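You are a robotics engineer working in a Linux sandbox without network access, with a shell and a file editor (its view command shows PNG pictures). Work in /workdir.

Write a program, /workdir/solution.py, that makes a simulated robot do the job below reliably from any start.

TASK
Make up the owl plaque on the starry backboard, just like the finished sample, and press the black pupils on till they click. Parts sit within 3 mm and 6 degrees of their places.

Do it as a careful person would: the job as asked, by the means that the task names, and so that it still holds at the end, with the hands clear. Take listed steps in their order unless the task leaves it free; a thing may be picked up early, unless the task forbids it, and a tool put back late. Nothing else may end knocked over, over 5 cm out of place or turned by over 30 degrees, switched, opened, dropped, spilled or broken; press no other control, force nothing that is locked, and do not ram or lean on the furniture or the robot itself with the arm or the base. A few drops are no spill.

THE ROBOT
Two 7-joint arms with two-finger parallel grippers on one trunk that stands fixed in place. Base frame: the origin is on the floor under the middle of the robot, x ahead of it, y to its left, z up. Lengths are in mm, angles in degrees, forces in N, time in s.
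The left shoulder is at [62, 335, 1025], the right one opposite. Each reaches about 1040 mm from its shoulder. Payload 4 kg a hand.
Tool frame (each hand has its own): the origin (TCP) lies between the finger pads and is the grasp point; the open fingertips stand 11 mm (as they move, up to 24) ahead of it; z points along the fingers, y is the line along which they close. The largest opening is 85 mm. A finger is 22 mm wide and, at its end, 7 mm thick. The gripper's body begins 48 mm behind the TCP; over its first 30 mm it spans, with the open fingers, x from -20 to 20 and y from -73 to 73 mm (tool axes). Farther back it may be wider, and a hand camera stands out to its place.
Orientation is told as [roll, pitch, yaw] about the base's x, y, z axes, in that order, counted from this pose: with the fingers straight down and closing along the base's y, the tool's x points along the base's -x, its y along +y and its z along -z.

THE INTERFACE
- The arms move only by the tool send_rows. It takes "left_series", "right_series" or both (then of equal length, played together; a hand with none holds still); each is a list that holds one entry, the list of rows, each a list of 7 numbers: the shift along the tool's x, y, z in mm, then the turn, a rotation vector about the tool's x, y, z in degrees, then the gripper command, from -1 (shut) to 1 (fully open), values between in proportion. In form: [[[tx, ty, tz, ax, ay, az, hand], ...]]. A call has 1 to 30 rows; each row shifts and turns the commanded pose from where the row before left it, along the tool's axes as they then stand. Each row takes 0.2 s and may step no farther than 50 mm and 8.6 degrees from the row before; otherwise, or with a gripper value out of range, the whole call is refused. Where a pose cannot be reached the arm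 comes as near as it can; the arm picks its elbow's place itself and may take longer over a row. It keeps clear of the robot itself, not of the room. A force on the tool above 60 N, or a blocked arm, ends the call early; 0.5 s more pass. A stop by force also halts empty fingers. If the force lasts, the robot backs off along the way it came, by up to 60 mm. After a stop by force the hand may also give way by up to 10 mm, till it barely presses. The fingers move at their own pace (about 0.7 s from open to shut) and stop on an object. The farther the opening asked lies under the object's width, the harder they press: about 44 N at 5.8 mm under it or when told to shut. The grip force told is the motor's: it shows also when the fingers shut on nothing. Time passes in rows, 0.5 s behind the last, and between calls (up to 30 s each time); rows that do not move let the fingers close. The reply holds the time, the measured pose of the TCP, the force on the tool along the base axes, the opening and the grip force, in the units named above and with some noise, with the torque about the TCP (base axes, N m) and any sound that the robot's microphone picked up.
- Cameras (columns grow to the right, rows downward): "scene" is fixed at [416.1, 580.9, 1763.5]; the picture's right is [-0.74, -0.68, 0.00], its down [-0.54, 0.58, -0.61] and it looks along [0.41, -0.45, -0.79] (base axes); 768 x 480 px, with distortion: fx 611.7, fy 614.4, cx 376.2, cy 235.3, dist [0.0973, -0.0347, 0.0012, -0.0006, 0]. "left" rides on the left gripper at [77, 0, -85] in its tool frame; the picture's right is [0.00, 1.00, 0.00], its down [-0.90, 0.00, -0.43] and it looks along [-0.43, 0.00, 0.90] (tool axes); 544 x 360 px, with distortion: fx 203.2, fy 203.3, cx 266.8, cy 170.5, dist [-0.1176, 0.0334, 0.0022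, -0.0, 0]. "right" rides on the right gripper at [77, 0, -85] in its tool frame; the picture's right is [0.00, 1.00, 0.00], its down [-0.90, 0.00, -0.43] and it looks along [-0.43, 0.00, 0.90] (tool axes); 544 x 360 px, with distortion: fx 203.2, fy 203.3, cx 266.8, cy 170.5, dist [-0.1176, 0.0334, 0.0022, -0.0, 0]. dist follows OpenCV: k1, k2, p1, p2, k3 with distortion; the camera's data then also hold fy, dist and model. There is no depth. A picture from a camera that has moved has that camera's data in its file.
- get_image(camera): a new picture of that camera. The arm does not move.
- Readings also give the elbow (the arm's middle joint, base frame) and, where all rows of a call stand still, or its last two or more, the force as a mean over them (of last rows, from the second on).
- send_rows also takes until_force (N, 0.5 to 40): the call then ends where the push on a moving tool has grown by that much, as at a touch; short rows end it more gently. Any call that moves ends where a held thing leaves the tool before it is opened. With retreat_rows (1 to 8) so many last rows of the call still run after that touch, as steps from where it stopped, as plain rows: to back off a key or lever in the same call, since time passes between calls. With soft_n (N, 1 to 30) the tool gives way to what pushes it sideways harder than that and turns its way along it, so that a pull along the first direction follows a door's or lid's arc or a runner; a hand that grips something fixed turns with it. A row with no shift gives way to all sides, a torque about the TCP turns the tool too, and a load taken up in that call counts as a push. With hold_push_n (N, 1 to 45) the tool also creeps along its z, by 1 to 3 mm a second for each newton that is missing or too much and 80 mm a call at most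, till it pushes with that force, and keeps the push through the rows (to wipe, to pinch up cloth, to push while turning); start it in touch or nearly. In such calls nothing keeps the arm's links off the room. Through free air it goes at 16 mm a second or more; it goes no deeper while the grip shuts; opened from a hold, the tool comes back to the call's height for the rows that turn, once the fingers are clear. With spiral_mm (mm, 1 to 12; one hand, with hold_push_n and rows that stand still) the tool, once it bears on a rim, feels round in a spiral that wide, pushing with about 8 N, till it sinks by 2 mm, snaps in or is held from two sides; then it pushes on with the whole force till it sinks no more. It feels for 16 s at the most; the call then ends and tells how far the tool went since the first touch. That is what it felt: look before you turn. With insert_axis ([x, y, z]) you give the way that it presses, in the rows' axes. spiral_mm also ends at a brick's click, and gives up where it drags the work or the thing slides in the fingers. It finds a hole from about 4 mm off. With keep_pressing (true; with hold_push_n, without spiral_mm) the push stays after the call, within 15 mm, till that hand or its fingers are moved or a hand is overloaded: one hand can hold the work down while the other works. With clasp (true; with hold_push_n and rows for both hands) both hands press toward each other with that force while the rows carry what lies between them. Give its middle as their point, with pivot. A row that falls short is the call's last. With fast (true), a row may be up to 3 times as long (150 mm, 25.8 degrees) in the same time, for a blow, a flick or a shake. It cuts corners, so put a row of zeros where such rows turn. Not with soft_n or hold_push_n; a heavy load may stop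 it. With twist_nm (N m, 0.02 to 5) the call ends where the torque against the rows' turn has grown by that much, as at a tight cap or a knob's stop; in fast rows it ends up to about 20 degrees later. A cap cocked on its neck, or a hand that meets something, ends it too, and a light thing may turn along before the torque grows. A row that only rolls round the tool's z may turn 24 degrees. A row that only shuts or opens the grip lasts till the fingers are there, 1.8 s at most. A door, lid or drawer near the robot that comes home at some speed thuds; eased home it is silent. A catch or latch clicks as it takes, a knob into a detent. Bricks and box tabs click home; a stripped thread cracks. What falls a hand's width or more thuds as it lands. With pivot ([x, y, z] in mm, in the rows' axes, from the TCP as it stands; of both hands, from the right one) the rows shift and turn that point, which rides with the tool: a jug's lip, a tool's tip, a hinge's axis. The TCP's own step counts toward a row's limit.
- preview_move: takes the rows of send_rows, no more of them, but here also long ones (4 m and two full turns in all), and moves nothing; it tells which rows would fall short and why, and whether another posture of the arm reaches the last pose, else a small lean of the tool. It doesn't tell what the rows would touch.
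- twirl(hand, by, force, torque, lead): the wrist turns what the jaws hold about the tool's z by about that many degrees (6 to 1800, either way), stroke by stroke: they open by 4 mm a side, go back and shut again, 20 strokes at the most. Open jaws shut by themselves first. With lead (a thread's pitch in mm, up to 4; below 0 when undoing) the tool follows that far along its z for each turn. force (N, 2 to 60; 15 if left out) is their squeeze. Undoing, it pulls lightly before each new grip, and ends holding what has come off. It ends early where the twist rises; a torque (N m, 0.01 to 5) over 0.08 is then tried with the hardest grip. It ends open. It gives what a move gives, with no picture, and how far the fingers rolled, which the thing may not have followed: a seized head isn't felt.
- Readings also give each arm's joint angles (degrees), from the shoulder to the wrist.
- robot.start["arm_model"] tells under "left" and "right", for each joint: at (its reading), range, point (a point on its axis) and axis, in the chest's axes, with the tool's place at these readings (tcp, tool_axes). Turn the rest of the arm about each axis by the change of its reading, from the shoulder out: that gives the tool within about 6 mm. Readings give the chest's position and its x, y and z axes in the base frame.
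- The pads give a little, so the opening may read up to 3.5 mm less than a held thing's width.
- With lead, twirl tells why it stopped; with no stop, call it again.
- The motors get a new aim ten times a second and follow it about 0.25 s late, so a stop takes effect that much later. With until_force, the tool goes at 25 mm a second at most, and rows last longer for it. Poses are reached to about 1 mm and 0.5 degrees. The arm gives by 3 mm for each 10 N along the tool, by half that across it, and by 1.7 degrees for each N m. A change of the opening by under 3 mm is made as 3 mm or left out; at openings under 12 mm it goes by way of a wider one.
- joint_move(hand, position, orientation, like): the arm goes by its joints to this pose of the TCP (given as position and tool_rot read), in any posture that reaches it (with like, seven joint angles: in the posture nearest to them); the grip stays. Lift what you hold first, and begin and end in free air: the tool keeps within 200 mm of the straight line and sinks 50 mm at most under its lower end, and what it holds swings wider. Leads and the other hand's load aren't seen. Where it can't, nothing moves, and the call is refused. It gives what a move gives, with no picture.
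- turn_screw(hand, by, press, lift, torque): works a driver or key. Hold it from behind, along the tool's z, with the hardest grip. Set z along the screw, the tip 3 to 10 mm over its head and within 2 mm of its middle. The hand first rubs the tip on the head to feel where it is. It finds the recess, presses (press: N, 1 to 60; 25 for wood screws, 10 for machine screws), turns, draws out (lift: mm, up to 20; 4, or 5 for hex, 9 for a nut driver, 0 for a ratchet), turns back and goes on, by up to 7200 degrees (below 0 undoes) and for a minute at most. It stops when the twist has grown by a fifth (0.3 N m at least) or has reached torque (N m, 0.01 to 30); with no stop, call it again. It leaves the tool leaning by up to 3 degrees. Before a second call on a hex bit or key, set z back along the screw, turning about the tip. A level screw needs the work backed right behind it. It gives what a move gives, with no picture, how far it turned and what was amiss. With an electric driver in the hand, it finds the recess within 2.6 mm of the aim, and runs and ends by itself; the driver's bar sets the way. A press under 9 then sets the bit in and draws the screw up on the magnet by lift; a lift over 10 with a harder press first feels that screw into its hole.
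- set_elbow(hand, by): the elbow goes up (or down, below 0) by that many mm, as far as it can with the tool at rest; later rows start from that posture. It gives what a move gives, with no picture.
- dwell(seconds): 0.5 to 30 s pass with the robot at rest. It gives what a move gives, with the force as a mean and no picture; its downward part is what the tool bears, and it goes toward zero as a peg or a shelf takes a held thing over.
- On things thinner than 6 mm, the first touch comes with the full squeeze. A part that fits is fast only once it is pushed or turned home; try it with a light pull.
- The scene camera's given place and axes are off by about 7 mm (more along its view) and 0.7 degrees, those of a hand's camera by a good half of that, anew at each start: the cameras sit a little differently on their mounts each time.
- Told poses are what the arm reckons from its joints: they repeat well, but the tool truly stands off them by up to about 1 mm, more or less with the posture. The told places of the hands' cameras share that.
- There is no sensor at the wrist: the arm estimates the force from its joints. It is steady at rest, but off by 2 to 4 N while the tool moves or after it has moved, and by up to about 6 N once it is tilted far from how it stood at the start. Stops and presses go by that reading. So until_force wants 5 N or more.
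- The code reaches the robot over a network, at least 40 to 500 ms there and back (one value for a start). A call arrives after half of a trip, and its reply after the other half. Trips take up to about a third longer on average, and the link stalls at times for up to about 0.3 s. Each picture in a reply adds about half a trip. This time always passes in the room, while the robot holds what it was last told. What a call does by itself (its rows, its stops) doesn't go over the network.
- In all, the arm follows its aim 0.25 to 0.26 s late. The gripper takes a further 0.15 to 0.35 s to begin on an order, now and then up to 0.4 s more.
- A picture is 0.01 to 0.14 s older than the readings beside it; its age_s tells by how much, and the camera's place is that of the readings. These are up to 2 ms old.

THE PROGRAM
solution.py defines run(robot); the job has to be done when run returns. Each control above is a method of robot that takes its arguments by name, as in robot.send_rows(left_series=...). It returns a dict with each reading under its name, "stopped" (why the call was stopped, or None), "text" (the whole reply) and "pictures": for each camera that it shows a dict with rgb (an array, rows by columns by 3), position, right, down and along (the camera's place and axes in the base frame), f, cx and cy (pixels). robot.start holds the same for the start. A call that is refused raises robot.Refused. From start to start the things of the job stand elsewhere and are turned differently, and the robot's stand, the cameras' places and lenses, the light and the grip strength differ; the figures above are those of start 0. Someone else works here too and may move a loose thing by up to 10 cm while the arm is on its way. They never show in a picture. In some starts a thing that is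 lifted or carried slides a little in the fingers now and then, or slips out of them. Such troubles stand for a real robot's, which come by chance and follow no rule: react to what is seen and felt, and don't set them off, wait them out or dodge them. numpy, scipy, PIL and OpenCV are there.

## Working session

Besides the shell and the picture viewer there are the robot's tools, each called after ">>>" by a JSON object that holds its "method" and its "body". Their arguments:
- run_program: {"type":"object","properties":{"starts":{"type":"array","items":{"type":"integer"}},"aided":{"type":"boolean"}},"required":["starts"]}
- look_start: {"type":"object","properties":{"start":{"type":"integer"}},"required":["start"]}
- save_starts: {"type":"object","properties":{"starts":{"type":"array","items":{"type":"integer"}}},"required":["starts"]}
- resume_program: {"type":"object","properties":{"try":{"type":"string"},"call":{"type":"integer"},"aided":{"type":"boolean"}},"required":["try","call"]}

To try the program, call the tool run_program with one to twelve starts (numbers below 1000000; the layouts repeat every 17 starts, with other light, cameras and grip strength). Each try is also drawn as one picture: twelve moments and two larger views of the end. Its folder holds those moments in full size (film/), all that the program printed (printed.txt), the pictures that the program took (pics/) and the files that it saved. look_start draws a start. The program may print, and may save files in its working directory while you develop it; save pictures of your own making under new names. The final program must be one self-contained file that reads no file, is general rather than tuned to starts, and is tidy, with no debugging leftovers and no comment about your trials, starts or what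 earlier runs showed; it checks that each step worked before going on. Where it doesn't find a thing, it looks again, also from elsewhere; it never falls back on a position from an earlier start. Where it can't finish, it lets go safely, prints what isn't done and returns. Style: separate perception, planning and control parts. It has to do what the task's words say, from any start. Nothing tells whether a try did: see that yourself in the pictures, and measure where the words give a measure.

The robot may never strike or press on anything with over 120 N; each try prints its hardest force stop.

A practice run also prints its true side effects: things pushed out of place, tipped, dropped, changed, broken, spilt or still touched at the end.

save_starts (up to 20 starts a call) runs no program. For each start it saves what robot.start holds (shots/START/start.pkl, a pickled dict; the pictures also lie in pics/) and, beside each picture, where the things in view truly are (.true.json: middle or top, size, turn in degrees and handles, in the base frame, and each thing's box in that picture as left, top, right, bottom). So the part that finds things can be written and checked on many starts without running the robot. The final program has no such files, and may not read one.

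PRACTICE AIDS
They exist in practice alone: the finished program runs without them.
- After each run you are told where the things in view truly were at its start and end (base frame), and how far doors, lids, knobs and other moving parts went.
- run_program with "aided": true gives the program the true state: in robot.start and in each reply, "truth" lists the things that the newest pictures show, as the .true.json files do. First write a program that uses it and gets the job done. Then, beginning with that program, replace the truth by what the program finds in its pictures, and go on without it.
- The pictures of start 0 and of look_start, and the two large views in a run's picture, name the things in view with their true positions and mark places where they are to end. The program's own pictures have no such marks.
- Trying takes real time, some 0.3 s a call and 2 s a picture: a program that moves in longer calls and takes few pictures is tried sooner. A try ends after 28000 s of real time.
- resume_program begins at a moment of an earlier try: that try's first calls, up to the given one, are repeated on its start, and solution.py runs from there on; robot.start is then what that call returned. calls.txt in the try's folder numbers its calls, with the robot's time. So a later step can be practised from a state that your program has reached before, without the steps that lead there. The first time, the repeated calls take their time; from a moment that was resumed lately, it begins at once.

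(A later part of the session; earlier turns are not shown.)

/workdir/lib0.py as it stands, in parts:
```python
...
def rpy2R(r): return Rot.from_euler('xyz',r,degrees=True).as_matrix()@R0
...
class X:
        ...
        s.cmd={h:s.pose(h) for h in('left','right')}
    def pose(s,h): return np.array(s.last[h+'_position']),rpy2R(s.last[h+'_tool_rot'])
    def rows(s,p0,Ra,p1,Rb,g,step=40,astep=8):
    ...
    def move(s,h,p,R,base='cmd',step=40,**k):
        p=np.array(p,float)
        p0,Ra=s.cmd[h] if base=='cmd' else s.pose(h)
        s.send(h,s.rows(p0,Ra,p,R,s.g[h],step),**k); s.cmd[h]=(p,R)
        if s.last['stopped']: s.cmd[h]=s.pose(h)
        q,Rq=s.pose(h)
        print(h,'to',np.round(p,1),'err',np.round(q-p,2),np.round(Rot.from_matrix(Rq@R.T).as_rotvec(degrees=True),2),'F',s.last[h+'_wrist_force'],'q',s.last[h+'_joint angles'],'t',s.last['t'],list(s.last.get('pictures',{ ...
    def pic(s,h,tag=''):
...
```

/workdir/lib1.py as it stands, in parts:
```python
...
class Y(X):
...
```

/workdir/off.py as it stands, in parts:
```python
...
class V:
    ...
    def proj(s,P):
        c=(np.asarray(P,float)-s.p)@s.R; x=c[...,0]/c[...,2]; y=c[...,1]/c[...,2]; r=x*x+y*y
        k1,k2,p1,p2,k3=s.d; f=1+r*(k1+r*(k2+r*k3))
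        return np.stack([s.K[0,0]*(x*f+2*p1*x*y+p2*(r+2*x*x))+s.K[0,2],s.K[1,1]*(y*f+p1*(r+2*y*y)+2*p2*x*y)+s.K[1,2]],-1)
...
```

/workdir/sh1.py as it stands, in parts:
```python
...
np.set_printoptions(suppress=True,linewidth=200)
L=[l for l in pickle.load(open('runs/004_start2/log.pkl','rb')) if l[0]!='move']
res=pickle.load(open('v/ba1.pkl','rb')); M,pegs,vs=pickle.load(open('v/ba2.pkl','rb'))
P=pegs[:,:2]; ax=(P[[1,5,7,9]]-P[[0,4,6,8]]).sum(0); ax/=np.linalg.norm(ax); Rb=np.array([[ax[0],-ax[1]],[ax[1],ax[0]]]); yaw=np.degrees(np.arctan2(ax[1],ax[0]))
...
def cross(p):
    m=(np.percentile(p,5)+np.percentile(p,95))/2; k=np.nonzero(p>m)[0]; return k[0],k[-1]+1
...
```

View /workdir/v/a.png

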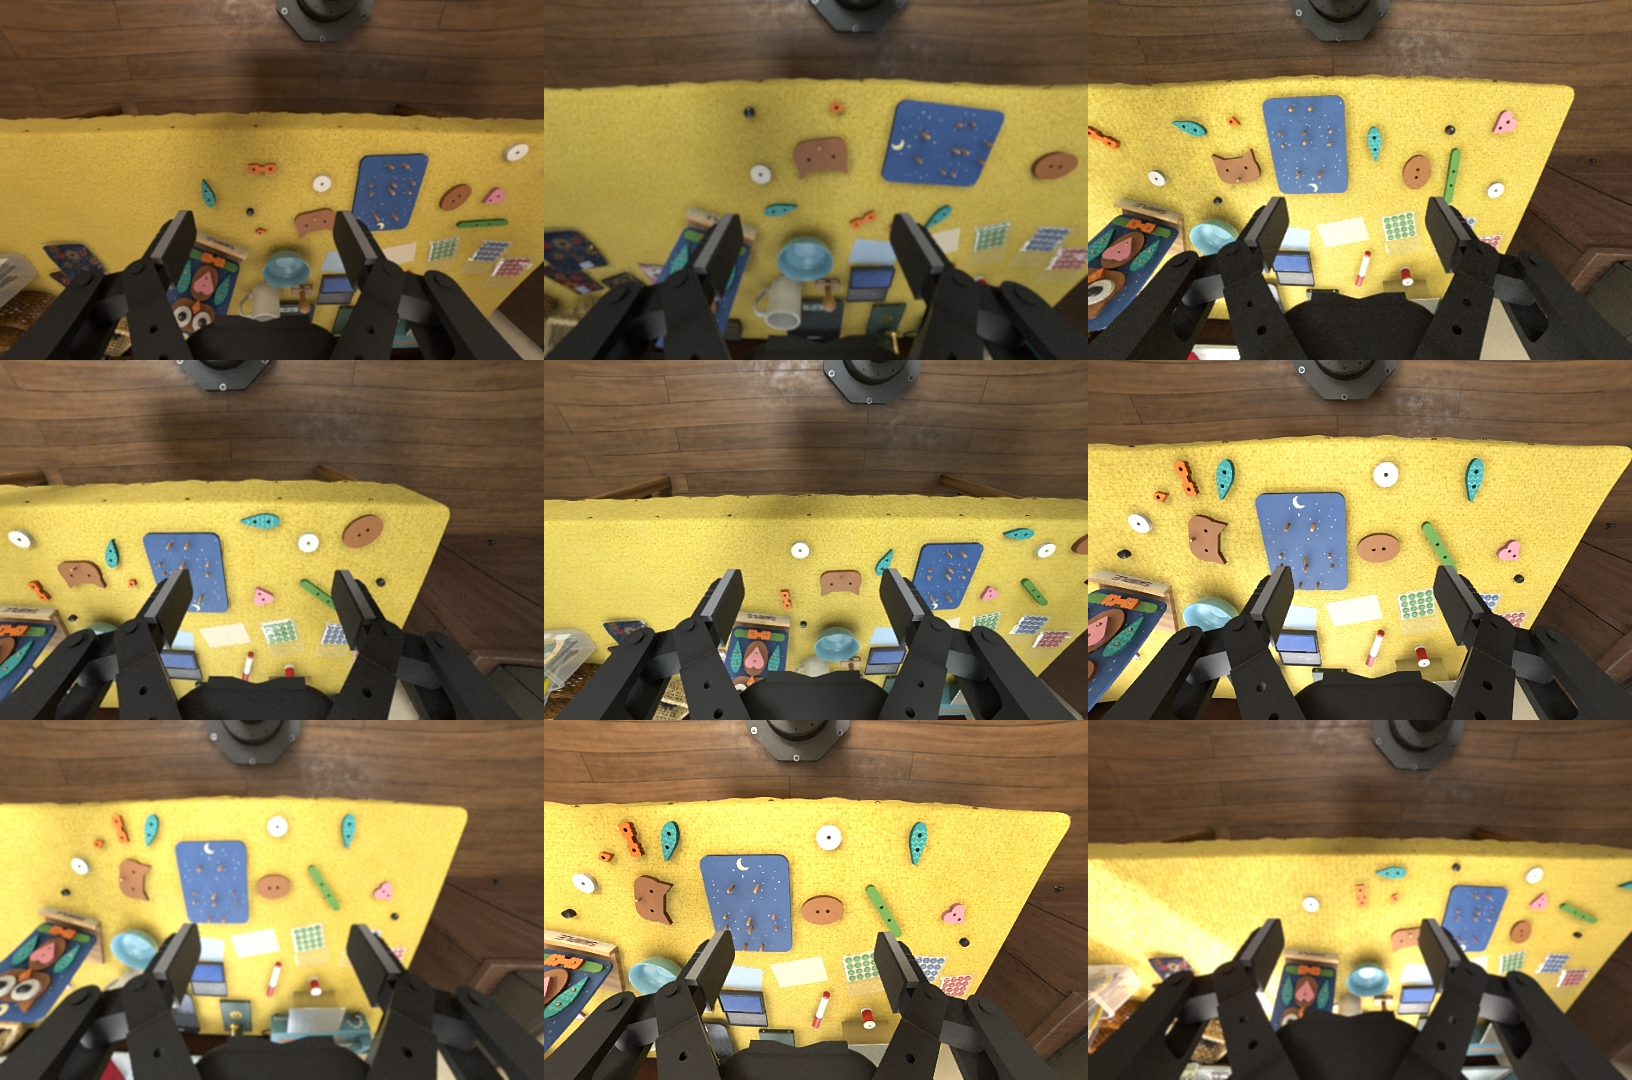

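```bash
cd /workdir; cat > pu.py <<'EOF'
from off import *
from lib0 import rpy2R
np.set_printoptions(suppress=True,linewidth=200)
A=pickle.load(open('runs/004_start2/log.pkl','rb')); L=[l for l in A if l[0]!='move']
res=pickle.load(open('v/ba1.pkl','rb'))
for h in ('left','right'):
    o=[]
    for m,l in zip(A,A[1:]):
        if m[0]=='move' and l[0]!='move' and l[1]==h and m[1]==h:
            R=rpy2R(m[2][h+'_tool_rot']); v=V(l[2]['pictures'][h]); o.append(np.r_[R.T@(v.p-m[2][h+'_position']),(R.T@v.R).T.ravel()])
    print(h,np.round(np.mean(o,0),4),np.round(np.std(o,0),4)[:6])
ims=[]
for l in L:
    h=l[1]; v=V(l[2]['pictures'][h],res[h][0])
    for c in ([476,253,766],[641,-253,766]):
        c=np.array(c,float); d=c-v.p; dist=np.linalg.norm(d); d/=dist; uv=v.proj(c)
        if dist>230 or d@v.R[:,2]<.6 or not(20<uv[0]<524 and 15<uv[1]<190) or -d[2]>0.9: continue
        e1=np.cross(d,[0,0,1]); e1/=np.linalg.norm(e1); e2=np.cross(d,e1); X,Y=np.meshgrid(np.linspace(-15,15,300),np.linspace(-15,15,300))
        q=v.proj(c+X[...,None]*e1+Y[...,None]*e2).astype(np.float32); im=cv2.remap(v.rgb,q[...,0],q[...,1],cv2.INTER_CUBIC)
        cv2.putText(im,'%.0f'%np.degrees(np.arccos(-d[2])),(5,20),0,.6,(0,0,255),2); ims.append(im)
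print(len(ims)); ims=(ims+[ims[0]*0]*10)[:10]
cv2.imwrite('v/a.png',np.vstack([np.hstack(ims[:5]),np.hstack(ims[5:])])[...,::-1])
EOF
python3 pu.py; python3 -c "
import json
for s in (19,29,30,31): 
    for k in (s,s%17): print(k,[t['centre'][:2] for t in json.load(open(f'/workdir/shots/{k}/pics/000_scene.true.json'))['things']][:13])"
```

```text
left [ 76.946    0.0858 -84.6345   0.0006   1.      -0.0002  -0.9026   0.0004  -0.4304  -0.4304   0.0004   0.9026] [0.4355 0.4087 0.2285 0.0009 0.     0.0008]
right [ 76.4543  -0.0176 -83.1357   0.0006   1.       0.      -0.9026   0.0006  -0.4306  -0.4306   0.0003   0.9026] [0.3445 0.3303 0.3098 0.0007 0.     0.0011]
7
19 [[516.0, -22.0], [579.0, 277.0], [567.0, 199.0], [555.0, -180.0], [506.0, 108.0], [465.0, -262.0], [483.0, -463.0], [462.0, 360.0], [457.0, -164.0], [611.0, 388.0], [579.0, -385.0], [476.0, 253.0], [641.0, -253.0]]
2 [[516.0, -22.0], [579.0, 277.0], [567.0, 198.0], [555.0, -181.0], [506.0, 108.0], [465.0, -262.0], [482.0, -463.0], [462.0, 360.0], [457.0, -164.0], [611.0, 388.0], [579.0, -385.0], [476.0, 253.0], [641.0, -253.0]]
29 [[667.0, 135.0], [692.0, 438.0], [658.0, 339.0], [685.0, -45.0], [587.0, 518.0], [514.0, 77.0], [553.0, -268.0], [583.0, 428.0], [528.0, -157.0], [697.0, 509.0], [541.0, -49.0], [560.0, 310.0], [645.0, -177.0]]
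12 [[667.0, 135.0], [692.0, 438.0], [658.0, 340.0], [685.0, -45.0], [587.0, 518.0], [514.0, 77.0], [553.0, -268.0], [583.0, 428.0], [528.0, -157.0], [697.0, 509.0], [541.0, -49.0], [560.0, 310.0], [645.0, -177.0]]
30 [[540.0, 30.0], [640.0, 449.0], [576.0, 279.0], [563.0, -189.0], [699.0, 67.0], [674.0, -269.0], [702.0, -98.0], [734.0, -14.0], [474.0, -163.0], [512.0, 373.0], [593.0, -300.0], [540.0, 446.0], [481.0, -308.0]]
13 [[540.0, 30.0], [640.0, 449.0], [576.0, 279.0], [563.0, -189.0], [699.0, 67.0], [674.0, -269.0], [702.0, -98.0], [734.0, -14.0], [474.0, -164.0], [512.0, 372.0], [593.0, -300.0], [540.0, 446.0], [481.0, -308.0]]
31 [[600.0, -70.0], [642.0, 342.0], [514.0, 357.0], [602.0, -491.0], [570.0, 154.0], [655.0, -213.0], [580.0, -309.0], [540.0, 72.0], [659.0, -375.0], [663.0, 246.0], [575.0, -231.0], [599.0, 45.0], [538.0, -370.0]]
14 [[600.0, -70.0], [642.0, 342.0], [513.0, 357.0], [602.0, -491.0], [570.0, 154.0], [655.0, -212.0], [580.0, -309.0], [540.0, 72.0], [659.0, -375.0], [663.0, 247.0], [575.0, -230.0], [599.0, 45.0], [538.0, -370.0]]
```

View /workdir/v/a.png

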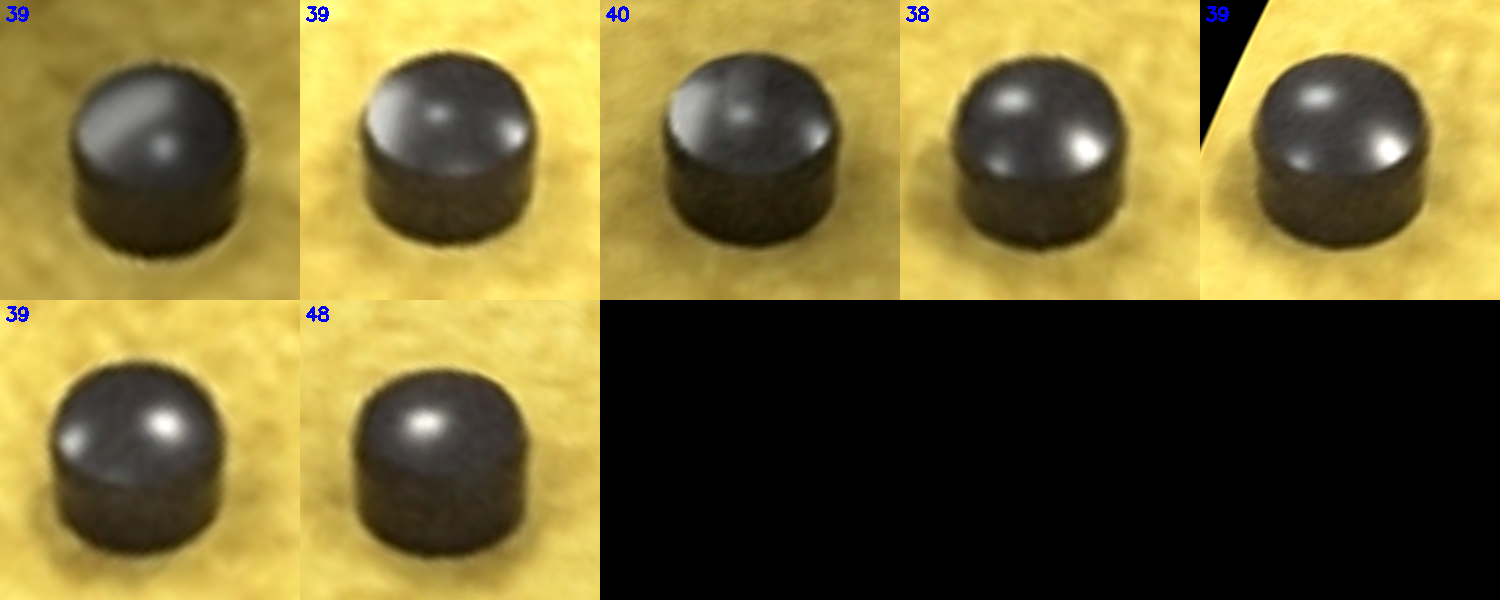

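```bash
cd /workdir; ls; ls runs; cat lib0.py lib1.py off.py
```

```text
ba1.py
ba2.py
col.py
exp1.py
exp2.py
exp3.py
lib0.py
lib1.py
off.py
or1.py
or2.py
pics
pu.py
runs
sh1.py
shots
solution.py
start0
v
002_start3
003_start2
004_start2
005_start2
import numpy as np, pickle, time, os
from scipy.spatial.transform import Rotation as Rot
R0=np.diag([-1.,1,-1])
def rpy2R(r): return Rot.from_euler('xyz',r,degrees=True).as_matrix()@R0
def R2rpy(R): return Rot.from_matrix(R@R0).as_euler('xyz',degrees=True)
def toolR(yaw,tilt=0): return (Rot.from_euler('z',yaw,degrees=True)*Rot.from_euler('y',tilt,degrees=True)).as_matrix()@R0
class X:
    def __init__(s,robot):
        s.r=robot; s.last=robot.start; s.log=[]; s.g={'left':1,'right':1}
        s.cmd={h:s.pose(h) for h in('left','right')}
    def pose(s,h): return np.array(s.last[h+'_position']),rpy2R(s.last[h+'_tool_rot'])
    def rows(s,p0,Ra,p1,Rb,g,step=40,astep=8):
        rv=Rot.from_matrix(Ra.T@Rb).as_rotvec(degrees=True)
        n=max(1,int(np.ceil(max(np.linalg.norm(p1-p0)/step,np.linalg.norm(rv)/astep))))
        out=[];R=Ra
        for i in range(n):
            out.append([*map(float,R.T@(p1-p0)/n),*map(float,rv/n),g]); R=R@Rot.from_rotvec(rv/n,degrees=True).as_matrix()
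        return out
    def send(s,h,rows,**k):
        for i in range(0,len(rows),30):
            s.last=s.r.send_rows(**{h+'_series':[rows[i:i+30]]},**k)
            if s.last['stopped']: print('STOP',s.last['stopped']); break
        return s.last
    def move(s,h,p,R,base='cmd',step=40,**k):
        p=np.array(p,float)
        p0,Ra=s.cmd[h] if base=='cmd' else s.pose(h)
        s.send(h,s.rows(p0,Ra,p,R,s.g[h],step),**k); s.cmd[h]=(p,R)
        if s.last['stopped']: s.cmd[h]=s.pose(h)
        q,Rq=s.pose(h)
        print(h,'to',np.round(p,1),'err',np.round(q-p,2),np.round(Rot.from_matrix(Rq@R.T).as_rotvec(degrees=True),2),'F',s.last[h+'_wrist_force'],'q',s.last[h+'_joint angles'],'t',s.last['t'],list(s.last.get('pictures',{})))
    def pic(s,h,tag=''):
        r=s.r.get_image(camera=h); s.log.append((tag,h,r)); return r
    def save(s,n='log.pkl'): pickle.dump(s.log,open(n,'wb'))
CAM=np.array([77,0,-85.])
class Y(X):
    def go(s,h,p,yaw,tilt=0):
        y0=s.yaw[h]; t0=s.tilt[h]; p0=s.cmd[h][0]; p=np.array(p,float)
        n=max(1,int(np.ceil(max(np.linalg.norm(p-p0)/40,(abs(yaw-y0)+abs(tilt-t0))/8))))
        rows=[];pp,Rp=s.cmd[h]
        for i in range(1,n+1):
            a=i/n; q=p0+(p-p0)*a; R=toolR(y0+(yaw-y0)*a,t0+(tilt-t0)*a)
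            rows.append([*map(float,Rp.T@(q-pp)),*map(float,Rot.from_matrix(Rp.T@R).as_rotvec(degrees=True)),s.g[h]]); pp,Rp=q,R
        rows+= [[0,0,0,0,0,0,s.g[h]]]
        s.send(h,rows); s.cmd[h]=(pp,Rp); s.yaw[h]=yaw; s.tilt[h]=tilt
        q,Rq=s.pose(h)
        print(h,'to',np.round(p,1),yaw,tilt,'err',np.round(q-p,2),np.round(Rot.from_matrix(Rq@Rp.T).as_rotvec(degrees=True),2),'F',s.last[h+'_wrist_force'],'q',s.last[h+'_joint angles'],'t',s.last['t'])
        s.log.append(('move',h,{k:v for k,v in s.last.items() if k not in('truth','pictures')}))
    def cam(s,h,c,yaw,tilt=0,tag=''):
        s.go(h,np.array(c)-toolR(yaw,tilt)@CAM,yaw,tilt); s.pic(h,tag)
import numpy as np, cv2, pickle
from scipy.spatial.transform import Rotation as Rot
from scipy.optimize import least_squares
class V:
    def __init__(s,p,cal=None):
        s.rgb=p['rgb']; s.p0=np.array(p['position'],float)
        R=np.array([p['right'],p['down'],p['along']],float).T; u,_,vt=np.linalg.svd(R); s.R0=u@vt
        s.K=np.array([[p['f'],0,p['cx']],[0,p['fy'],p['cy']],[0,0,1.]]); s.d=np.array(p['dist'],float); s.set(np.zeros(6) if cal is None else cal)
    def set(s,cal):
        s.p=s.p0+s.R0@cal[:3]; s.R=s.R0@Rot.from_rotvec(cal[3:6],degrees=True).as_matrix(); return s
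    def proj(s,P):
        c=(np.asarray(P,float)-s.p)@s.R; x=c[...,0]/c[...,2]; y=c[...,1]/c[...,2]; r=x*x+y*y
        k1,k2,p1,p2,k3=s.d; f=1+r*(k1+r*(k2+r*k3))
        return np.stack([s.K[0,0]*(x*f+2*p1*x*y+p2*(r+2*x*x))+s.K[0,2],s.K[1,1]*(y*f+p1*(r+2*y*y)+2*p2*x*y)+s.K[1,2]],-1)
    def ray(s,uv):
        n=cv2.undistortPointsIter(np.asarray(uv,float).reshape(-1,1,2),s.K,s.d,None,None,(3,30,1e-9)).reshape(-1,2)
        return np.c_[n,np.ones(len(n))]@s.R.T
    def plane(s,uv,z):
        r=s.ray(uv); return s.p+r*((z-s.p[2])/r[:,2])[:,None]
    def ortho(s,c,yaw,z,w,h,res):
        xs=(np.arange(int(w/res))+.5)*res-w/2; ys=h/2-(np.arange(int(h/res))+.5)*res
        X,Y=np.meshgrid(xs,ys); a=np.radians(yaw)
        P=np.stack([c[0]+X*np.cos(a)-Y*np.sin(a),c[1]+X*np.sin(a)+Y*np.cos(a),np.full_like(X,z)],-1)
        uv=s.proj(P).astype(np.float32)
        return cv2.remap(s.rgb,uv[...,0],uv[...,1],cv2.INTER_CUBIC)
def stars(rgb):
    f=rgb.astype(np.float32); r,g,b=f[...,0],f[...,1],f[...,2]
    blue=((b>1.25*r)&(b>1.1*g)&(b>40)).astype(np.uint8)
    n,l,st,_=cv2.connectedComponentsWithStats(blue)
    m=(l==1+np.argmax(st[1:,4])).astype(np.uint8)
    y=f.mean(2); bg=cv2.medianBlur(y.astype(np.uint8),11).astype(np.float32); d=y-bg
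    ds=cv2.GaussianBlur(d,(0,0),0.8); mx=(ds==cv2.dilate(ds,np.ones((5,5))))&(ds>18)
    out=[]
    Y,X=np.mgrid[-5:6,-5:6]; ring=(np.hypot(X,Y)>4)&(np.hypot(X,Y)<5.6)
    for v,u in zip(*np.nonzero(mx)):
        if min(u,v)<6 or u>537 or v>353: continue
        if m[v-5:v+6,u-5:u+6][ring].mean()<0.99: continue
        if f[v,u,2]<0.8*f[v,u,0]: continue
        w=np.clip(d[v-5:v+6,u-5:u+6]-0.15*d[v,u],0,None)*(np.hypot(X,Y)<4)
        if np.abs(d[v-5:v+6,u-5:u+6][ring]).max()>0.3*d[v,u]: continue
        out.append([u+(w*X).sum()/w.sum(),v+(w*Y).sum()/w.sum()])
    return np.array(out)
```

```bash
cd /workdir; cat ba1.py; echo ------; cat ba2.py; echo -----; cat exp3.py; ls shots/0 shots/0/pics; cat shots/0/pics/*scene*.true.json | head -c 3000
```

```text
from off import *
L=[l for l in pickle.load(open('runs/004_start2/log.pkl','rb')) if l[0]!='move']
res={}
for h in ('right','left'):
    vs=[V(l[2]['pictures'][h]) for l in L if l[0]=='board' and l[1]==h]
    obs=[stars(v.rgb) for v in vs]; print([len(o) for o in obs])
    cal=np.zeros(6); z=768
    # initial alignment by translation voting against growing map
    P=[v.plane(o,z)[:,:2] for v,o in zip(vs,obs)]
    k0=int(np.argmax([len(o) for o in obs])); M=list(P[k0]); ids=[]
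    for p in P:
        A=np.array(M); best=None
        for dd in (A[None]-p[:,None]).reshape(-1,2):
            if np.hypot(*dd)>20: continue
            D=np.linalg.norm((p+dd)[:,None]-A[None],axis=2).min(1); sc=np.exp(-(D/2.5)**2).sum()
            if best is None or sc>best[0]: best=(sc,dd)
        D=np.linalg.norm((p+best[1])[:,None]-A[None],axis=2); ids.append(np.where(D.min(1)<2.5,D.argmin(1),-1))
    M=np.array(M)
    for it in range(4):
        def f(x):
            out=[]
            Q=np.c_[x[7:].reshape(-1,2),np.full(len(M),x[6])]
            for v,o,i in zip(vs,obs,ids):
                out.append((v.set(x[:6]).proj(Q[i[i>=0]])-o[i>=0]).ravel())
            return np.concatenate(out)
        r=least_squares(f,np.r_[cal,z,M.ravel()],loss='soft_l1',f_scale=0.5); cal=r.x[:6]; z=r.x[6]; M=r.x[7:].reshape(-1,2)
        print(h,np.round(cal,2),round(z,2),len(M),len(r.fun)//2,np.sqrt(np.mean(r.fun**2)))
        P=[v.set(cal).plane(o,z)[:,:2] for v,o in zip(vs,obs)]
        if it<3:
            allp=np.vstack(P); M=[]
            while len(allp):
                D=np.linalg.norm(allp[:,None]-allp[None],axis=2)<1.5; k=D.sum(1).argmax()
                if D[k].sum()<3: break
                M.append(allp[D[k]].mean(0)); allp=allp[~D[k]]
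            M=np.array(M); ids=[]
            for p in P:
                D=np.linalg.norm(p[:,None]-M[None],axis=2); ids.append(np.where(D.min(1)<1.8,D.argmin(1),-1))
    Q=np.c_[M,np.full(len(M),z)]
    for v,o,i in zip(vs,obs,ids):
        g=lambda x:(v.set(cal+x).proj(Q[i[i>=0]])-o[i>=0]).ravel()
        r=least_squares(g,np.zeros(6)); e=(v.set(cal).plane(o[i>=0],z)[:,:2]-M[i[i>=0]])
        print((i>=0).sum(),np.round(v.R0@r.x[:3],2),np.round(v.R0@r.x[3:],2),'rms',np.round(np.sqrt(np.mean(r.fun**2)),2),'shift',np.round(e.mean(0),2))
    res[h]=(cal,z,M)
pickle.dump(res,open('v/ba1.pkl','wb'))
------
from off import *
from scipy.sparse import lil_matrix
L=[l for l in pickle.load(open('runs/004_start2/log.pkl','rb')) if l[0]!='move']
res=pickle.load(open('v/ba1.pkl','rb'))
M=res['right'][2].copy(); 
vs=[];obs=[];ids=[];cs=[]
for l in L:
    if l[0]!='board': continue
    h=l[1]; v=V(l[2]['pictures'][h],res[h][0]); v.p0=v.p0-[0,0,res[h][1]-768]; v.set(res[h][0]); o=stars(v.rgb)
    p=v.plane(o,768)[:,:2]; D=np.linalg.norm(p[:,None]-M[None],axis=2); i=np.where(D.min(1)<2.5,D.argmin(1),-1)
    vs.append(v);obs.append(o[i>=0]);ids.append(i[i>=0]);cs.append(res[h][0])
M0=M.copy()
for it in range(8):
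    Q=np.c_[M,np.full(len(M),768)]; acc=[[] for _ in M]
    for k,v in enumerate(vs):
        r=least_squares(lambda x:(v.set(x).proj(Q[ids[k]])-obs[k]).ravel(),cs[k],loss='soft_l1',f_scale=.2); cs[k]=r.x; v.set(r.x)
        for i,p in zip(ids[k],v.plane(obs[k],768)): acc[i].append(p[:2])
    M=np.array([np.mean(a,0) for a in acc]); sd=np.array([np.std(a,0).max() for a in acc]); n=[len(a) for a in acc]
print(np.round(sd,2),n)
a=np.radians(-89); Rb=np.array([[np.cos(a),-np.sin(a)],[np.sin(a),np.cos(a)]]); c=np.array([516,-22.])
# pegs
init=[(-22,47,25),(22,47,25),(0,-20,17),(0,-38,17),(-45,-14,9),(45,-14,9),(-48,-38,9),(48,-38,9),(-17,-82,17),(17,-82,17)]
th=np.linspace(0,2*np.pi,48,endpoint=False); ring=np.c_[np.cos(th),np.sin(th)]
from scipy.spatial import ConvexHull
from scipy.ndimage import map_coordinates
def sil(v,x,y,r,h,rt,ch):
    P=np.vstack([np.c_[ring*rr+[x,y],np.full(48,768+z)] for rr,z in((r,0),(r,h-ch),(rt,h))]); uv=v.proj(P); H=ConvexHull(uv); return H.equations,uv
out=[]
for px,py,h in init:
    xy=c+Rb@[px,py]; data=[]
    for v in vs:
        eq,uv=sil(v,*xy,5,h+3,5,1); lo=np.floor(uv.min(0)-2).astype(int); hi=np.ceil(uv.max(0)+2).astype(int)
        if lo.min()<0 or hi[0]>543 or hi[1]>195: continue
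        Y,X=np.mgrid[lo[1]:hi[1],lo[0]:hi[0]]; pts=np.c_[X.ravel(),Y.ravel()]; k=((pts@eq[:,:2].T+eq[:,2]).max(1)<1.5)
        f=v.rgb[pts[k,1],pts[k,0]].astype(float); s=(f[:,0]-f[:,2])/(f[:,0]+f[:,2]); lo_,hi_=np.percentile(s,[15,92])
        if lo_>-0.1: continue
        data.append((v,pts[k],np.clip((s-lo_)/(hi_-lo_),0,1)))
    def f(x):
        o=[]
        for v,p,s in data:
            eq,_=sil(v,*x[:4],x[2]-1.0,2.0); d=(p@eq[:,:2].T+eq[:,2]).max(1); o.append(1/(1+np.exp(d/0.45))-s)
        return np.concatenate(o)
    r=least_squares(f,[*xy,3,h],loss='soft_l1',f_scale=.15,diff_step=None); out.append(r.x); print(len(data),np.round(Rb.T@(r.x[:2]-c),2),np.round(r.x[2:],2))
out=np.array(out)
pickle.dump((M,out,vs),open('v/ba2.pkl','wb'))
P=out[:,:2]; ax=(P[[1,5,7,9]]-P[[0,4,6,8]]).sum(0); ax/=np.linalg.norm(ax); print(np.degrees(np.arctan2(ax[1],ax[0])))
Rb=np.array([[ax[0],-ax[1]],[ax[1],ax[0]]]); B=(P-c)@Rb; B[:,0]-=B[:,0].mean(); print(np.round(B,2))
-----
def run(robot):
    x=Y(robot); x.yaw={'left':0,'right':0}; x.tilt={'left':0,'right':0}; h='right'
    def show(tag):
        l=x.last; print(tag,l['t'],l[h+'_position'],l[h+'_tool_rot'],'F',l[h+'_wrist_force'],'w',l[h+'_grip_width'],l['stopped'],{k:v for k,v in l.items() if not k.startswith(('left_','right_','chest')) and k not in('t','text','truth','pictures','stopped')})
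    def w(d,n=1,still=0,**k):
        R=x.cmd[h][1]; v=R.T@np.array(d,float)/n
        x.last=robot.send_rows(right_series=[[[*map(float,v),0,0,0,x.g[h]]]*n+[[0,0,0,0,0,0,x.g[h]]]*still],**k); x.cmd[h]=(x.cmd[h][0]+d,R); show('%s %s'%(d,k))
        if x.last['stopped']: x.cmd[h]=(x.pose(h)[0],R)
    x.go('left',[400,450,1050],60)
    x.go(h,[480,-360,900],-180); x.g[h]=-1
    x.go(h,[480,-360,800],-180); show('at')
    for i in range(3): w([0,0,0])
    for i in range(5): w([0.3,0,0])
    for i in range(5): w([-0.3,0,0])
    for i in range(4): w([0,0.3,0])
    for i in range(3): w([0,0,-3],3)
    for i in range(3): w([0,0,3],3)
    w([0,0,-22],22,until_force=5); print(x.last['text'])
    w([0,0,0],1,2); w([0,0,2]); w([0,0,0],1,2)
    for i in range(8): w([0,0,-.7],1,2)
    w([0,0,15],2)
    for g,tl in ((-0.3,0),(0.4,0),(1,0),(-0.3,20)):
        x.g[h]=g; x.go(h,[480,-360,815],-180,tl); w([0,0,0],1,3); w([0,0,-50],25,until_force=5); w([0,0,0],1,2); w([0,0,20],2)
    x.g[h]=-1; x.go(h,[480,-360,850],-180); x.go(h,[531,-22,850],-180); x.go(h,[531,-22,800],-180)
    w([0,0,-15],15,until_force=5); w([0,0,0],1,2); w([0,0,60],2)
    x.go(h,[516,-115,850],-180); x.go(h,[516,-115,786],-180)
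    for i in range(8): w([0,2.5,0],2,2); print([t['centre'] for t in x.last['truth'] if 'board' in t['name']])
    w([0,-10,0]); w([0,0,60],2); x.pic(h)
shots/0:
pics
start.pkl

shots/0/pics:
000_left.json
000_left.png
000_left.true.json
000_right.json
000_right.png
000_right.true.json
000_scene.json
000_scene.png
000_scene.true.json
{"time_s": 0.0, "things": [{"name": "starry backboard", "centre": [755.0, -91.0, 777.0], "size": [150.0, 200.0, 34.0], "yaw": -89.0, "tilt": 0, "foot_top_z": [760.0, 793.0], "box": [415, 209, 538, 308]}, {"name": "wooden branch", "centre": [750.0, 210.0, 764.0], "size": [132.0, 18.0, 9.0], "yaw": 169.0, "tilt": 0, "foot_top_z": [760.0, 769.0], "box": [350, 331, 400, 392]}, {"name": "wooden owl body", "centre": [795.0, 51.0, 764.0], "size": [58.0, 78.0, 9.0], "yaw": -165.0, "tilt": 0, "foot_top_z": [760.0, 769.0], "box": [397, 271, 430, 306]}, {"name": "wooden owl head", "centre": [749.0, -255.0, 770.0], "size": [96.0, 71.0, 20.0], "yaw": -164.0, "tilt": 0, "foot_top_z": [760.0, 780.0], "box": [501, 190, 552, 229]}, {"name": "wooden owl wing", "centre": [705.0, 49.0, 764.0], "size": [26.0, 70.0, 9.0], "yaw": 17.0, "tilt": 0, "foot_top_z": [760.0, 769.0], "box": [440, 300, 459, 333]}, {"name": "wooden owl wing", "centre": [642.0, -259.0, 764.0], "size": [26.0, 70.0, 9.0], "yaw": 46.0, "tilt": 0, "foot_top_z": [760.0, 769.0], "box": [565, 222, 581, 253]}, {"name": "wooden owl feet", "centre": [755.0, -364.0, 764.0], "size": [57.0, 21.0, 9.0], "yaw": 110.0, "tilt": 0, "foot_top_z": [760.0, 769.0], "box": [544, 170, 560, 192]}, {"name": "wooden heart", "centre": [685.0, 133.0, 764.0], "size": [45.0, 47.0, 9.0], "yaw": 151.0, "tilt": 0, "foot_top_z": [760.0, 769.0], "box": [417, 340, 445, 365]}, {"name": "wooden owl beak", "centre": [623.0, -332.0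, 764.0], "size": [18.0, 26.0, 9.0], "yaw": 172.0, "tilt": 0, "foot_top_z": [760.0, 769.0], "box": [594, 217, 604, 226]}, {"name": "wooden eye disc", "centre": [747.0, 332.0, 764.0], "size": [38.0, 38.0, 9.0], "yaw": -26.0, "tilt": 0, "foot_top_z": [760.0, 769.0], "box": [313, 399, 337, 424]}, {"name": "wooden eye disc", "centre": [703.0, -449.0, 764.0], "size": [38.0, 38.0, 9.0], "yaw": 162.0, "tilt": 0, "foot_top_z": [760.0, 769.0], "box": [585, 164, 604, 179]}, {"name": "pupil button", "centre": [763.0, 270.0, 766.0], "size": [18.0, 18.0, 12.0], "yaw": 98.0, "tilt": 0, "foot_top_z": [760.0, 772.0], "box": [339, 373, 350, 385]}, {"name": "pupil button", "centre": [632.0, -379.0, 766.0], "size": [18.0, 18.0, 12.0], "yaw": 88.0, "tilt": 0, "foot_top_z": [760.0, 772.0], "box": [602, 202, 612, 211]}]}
```

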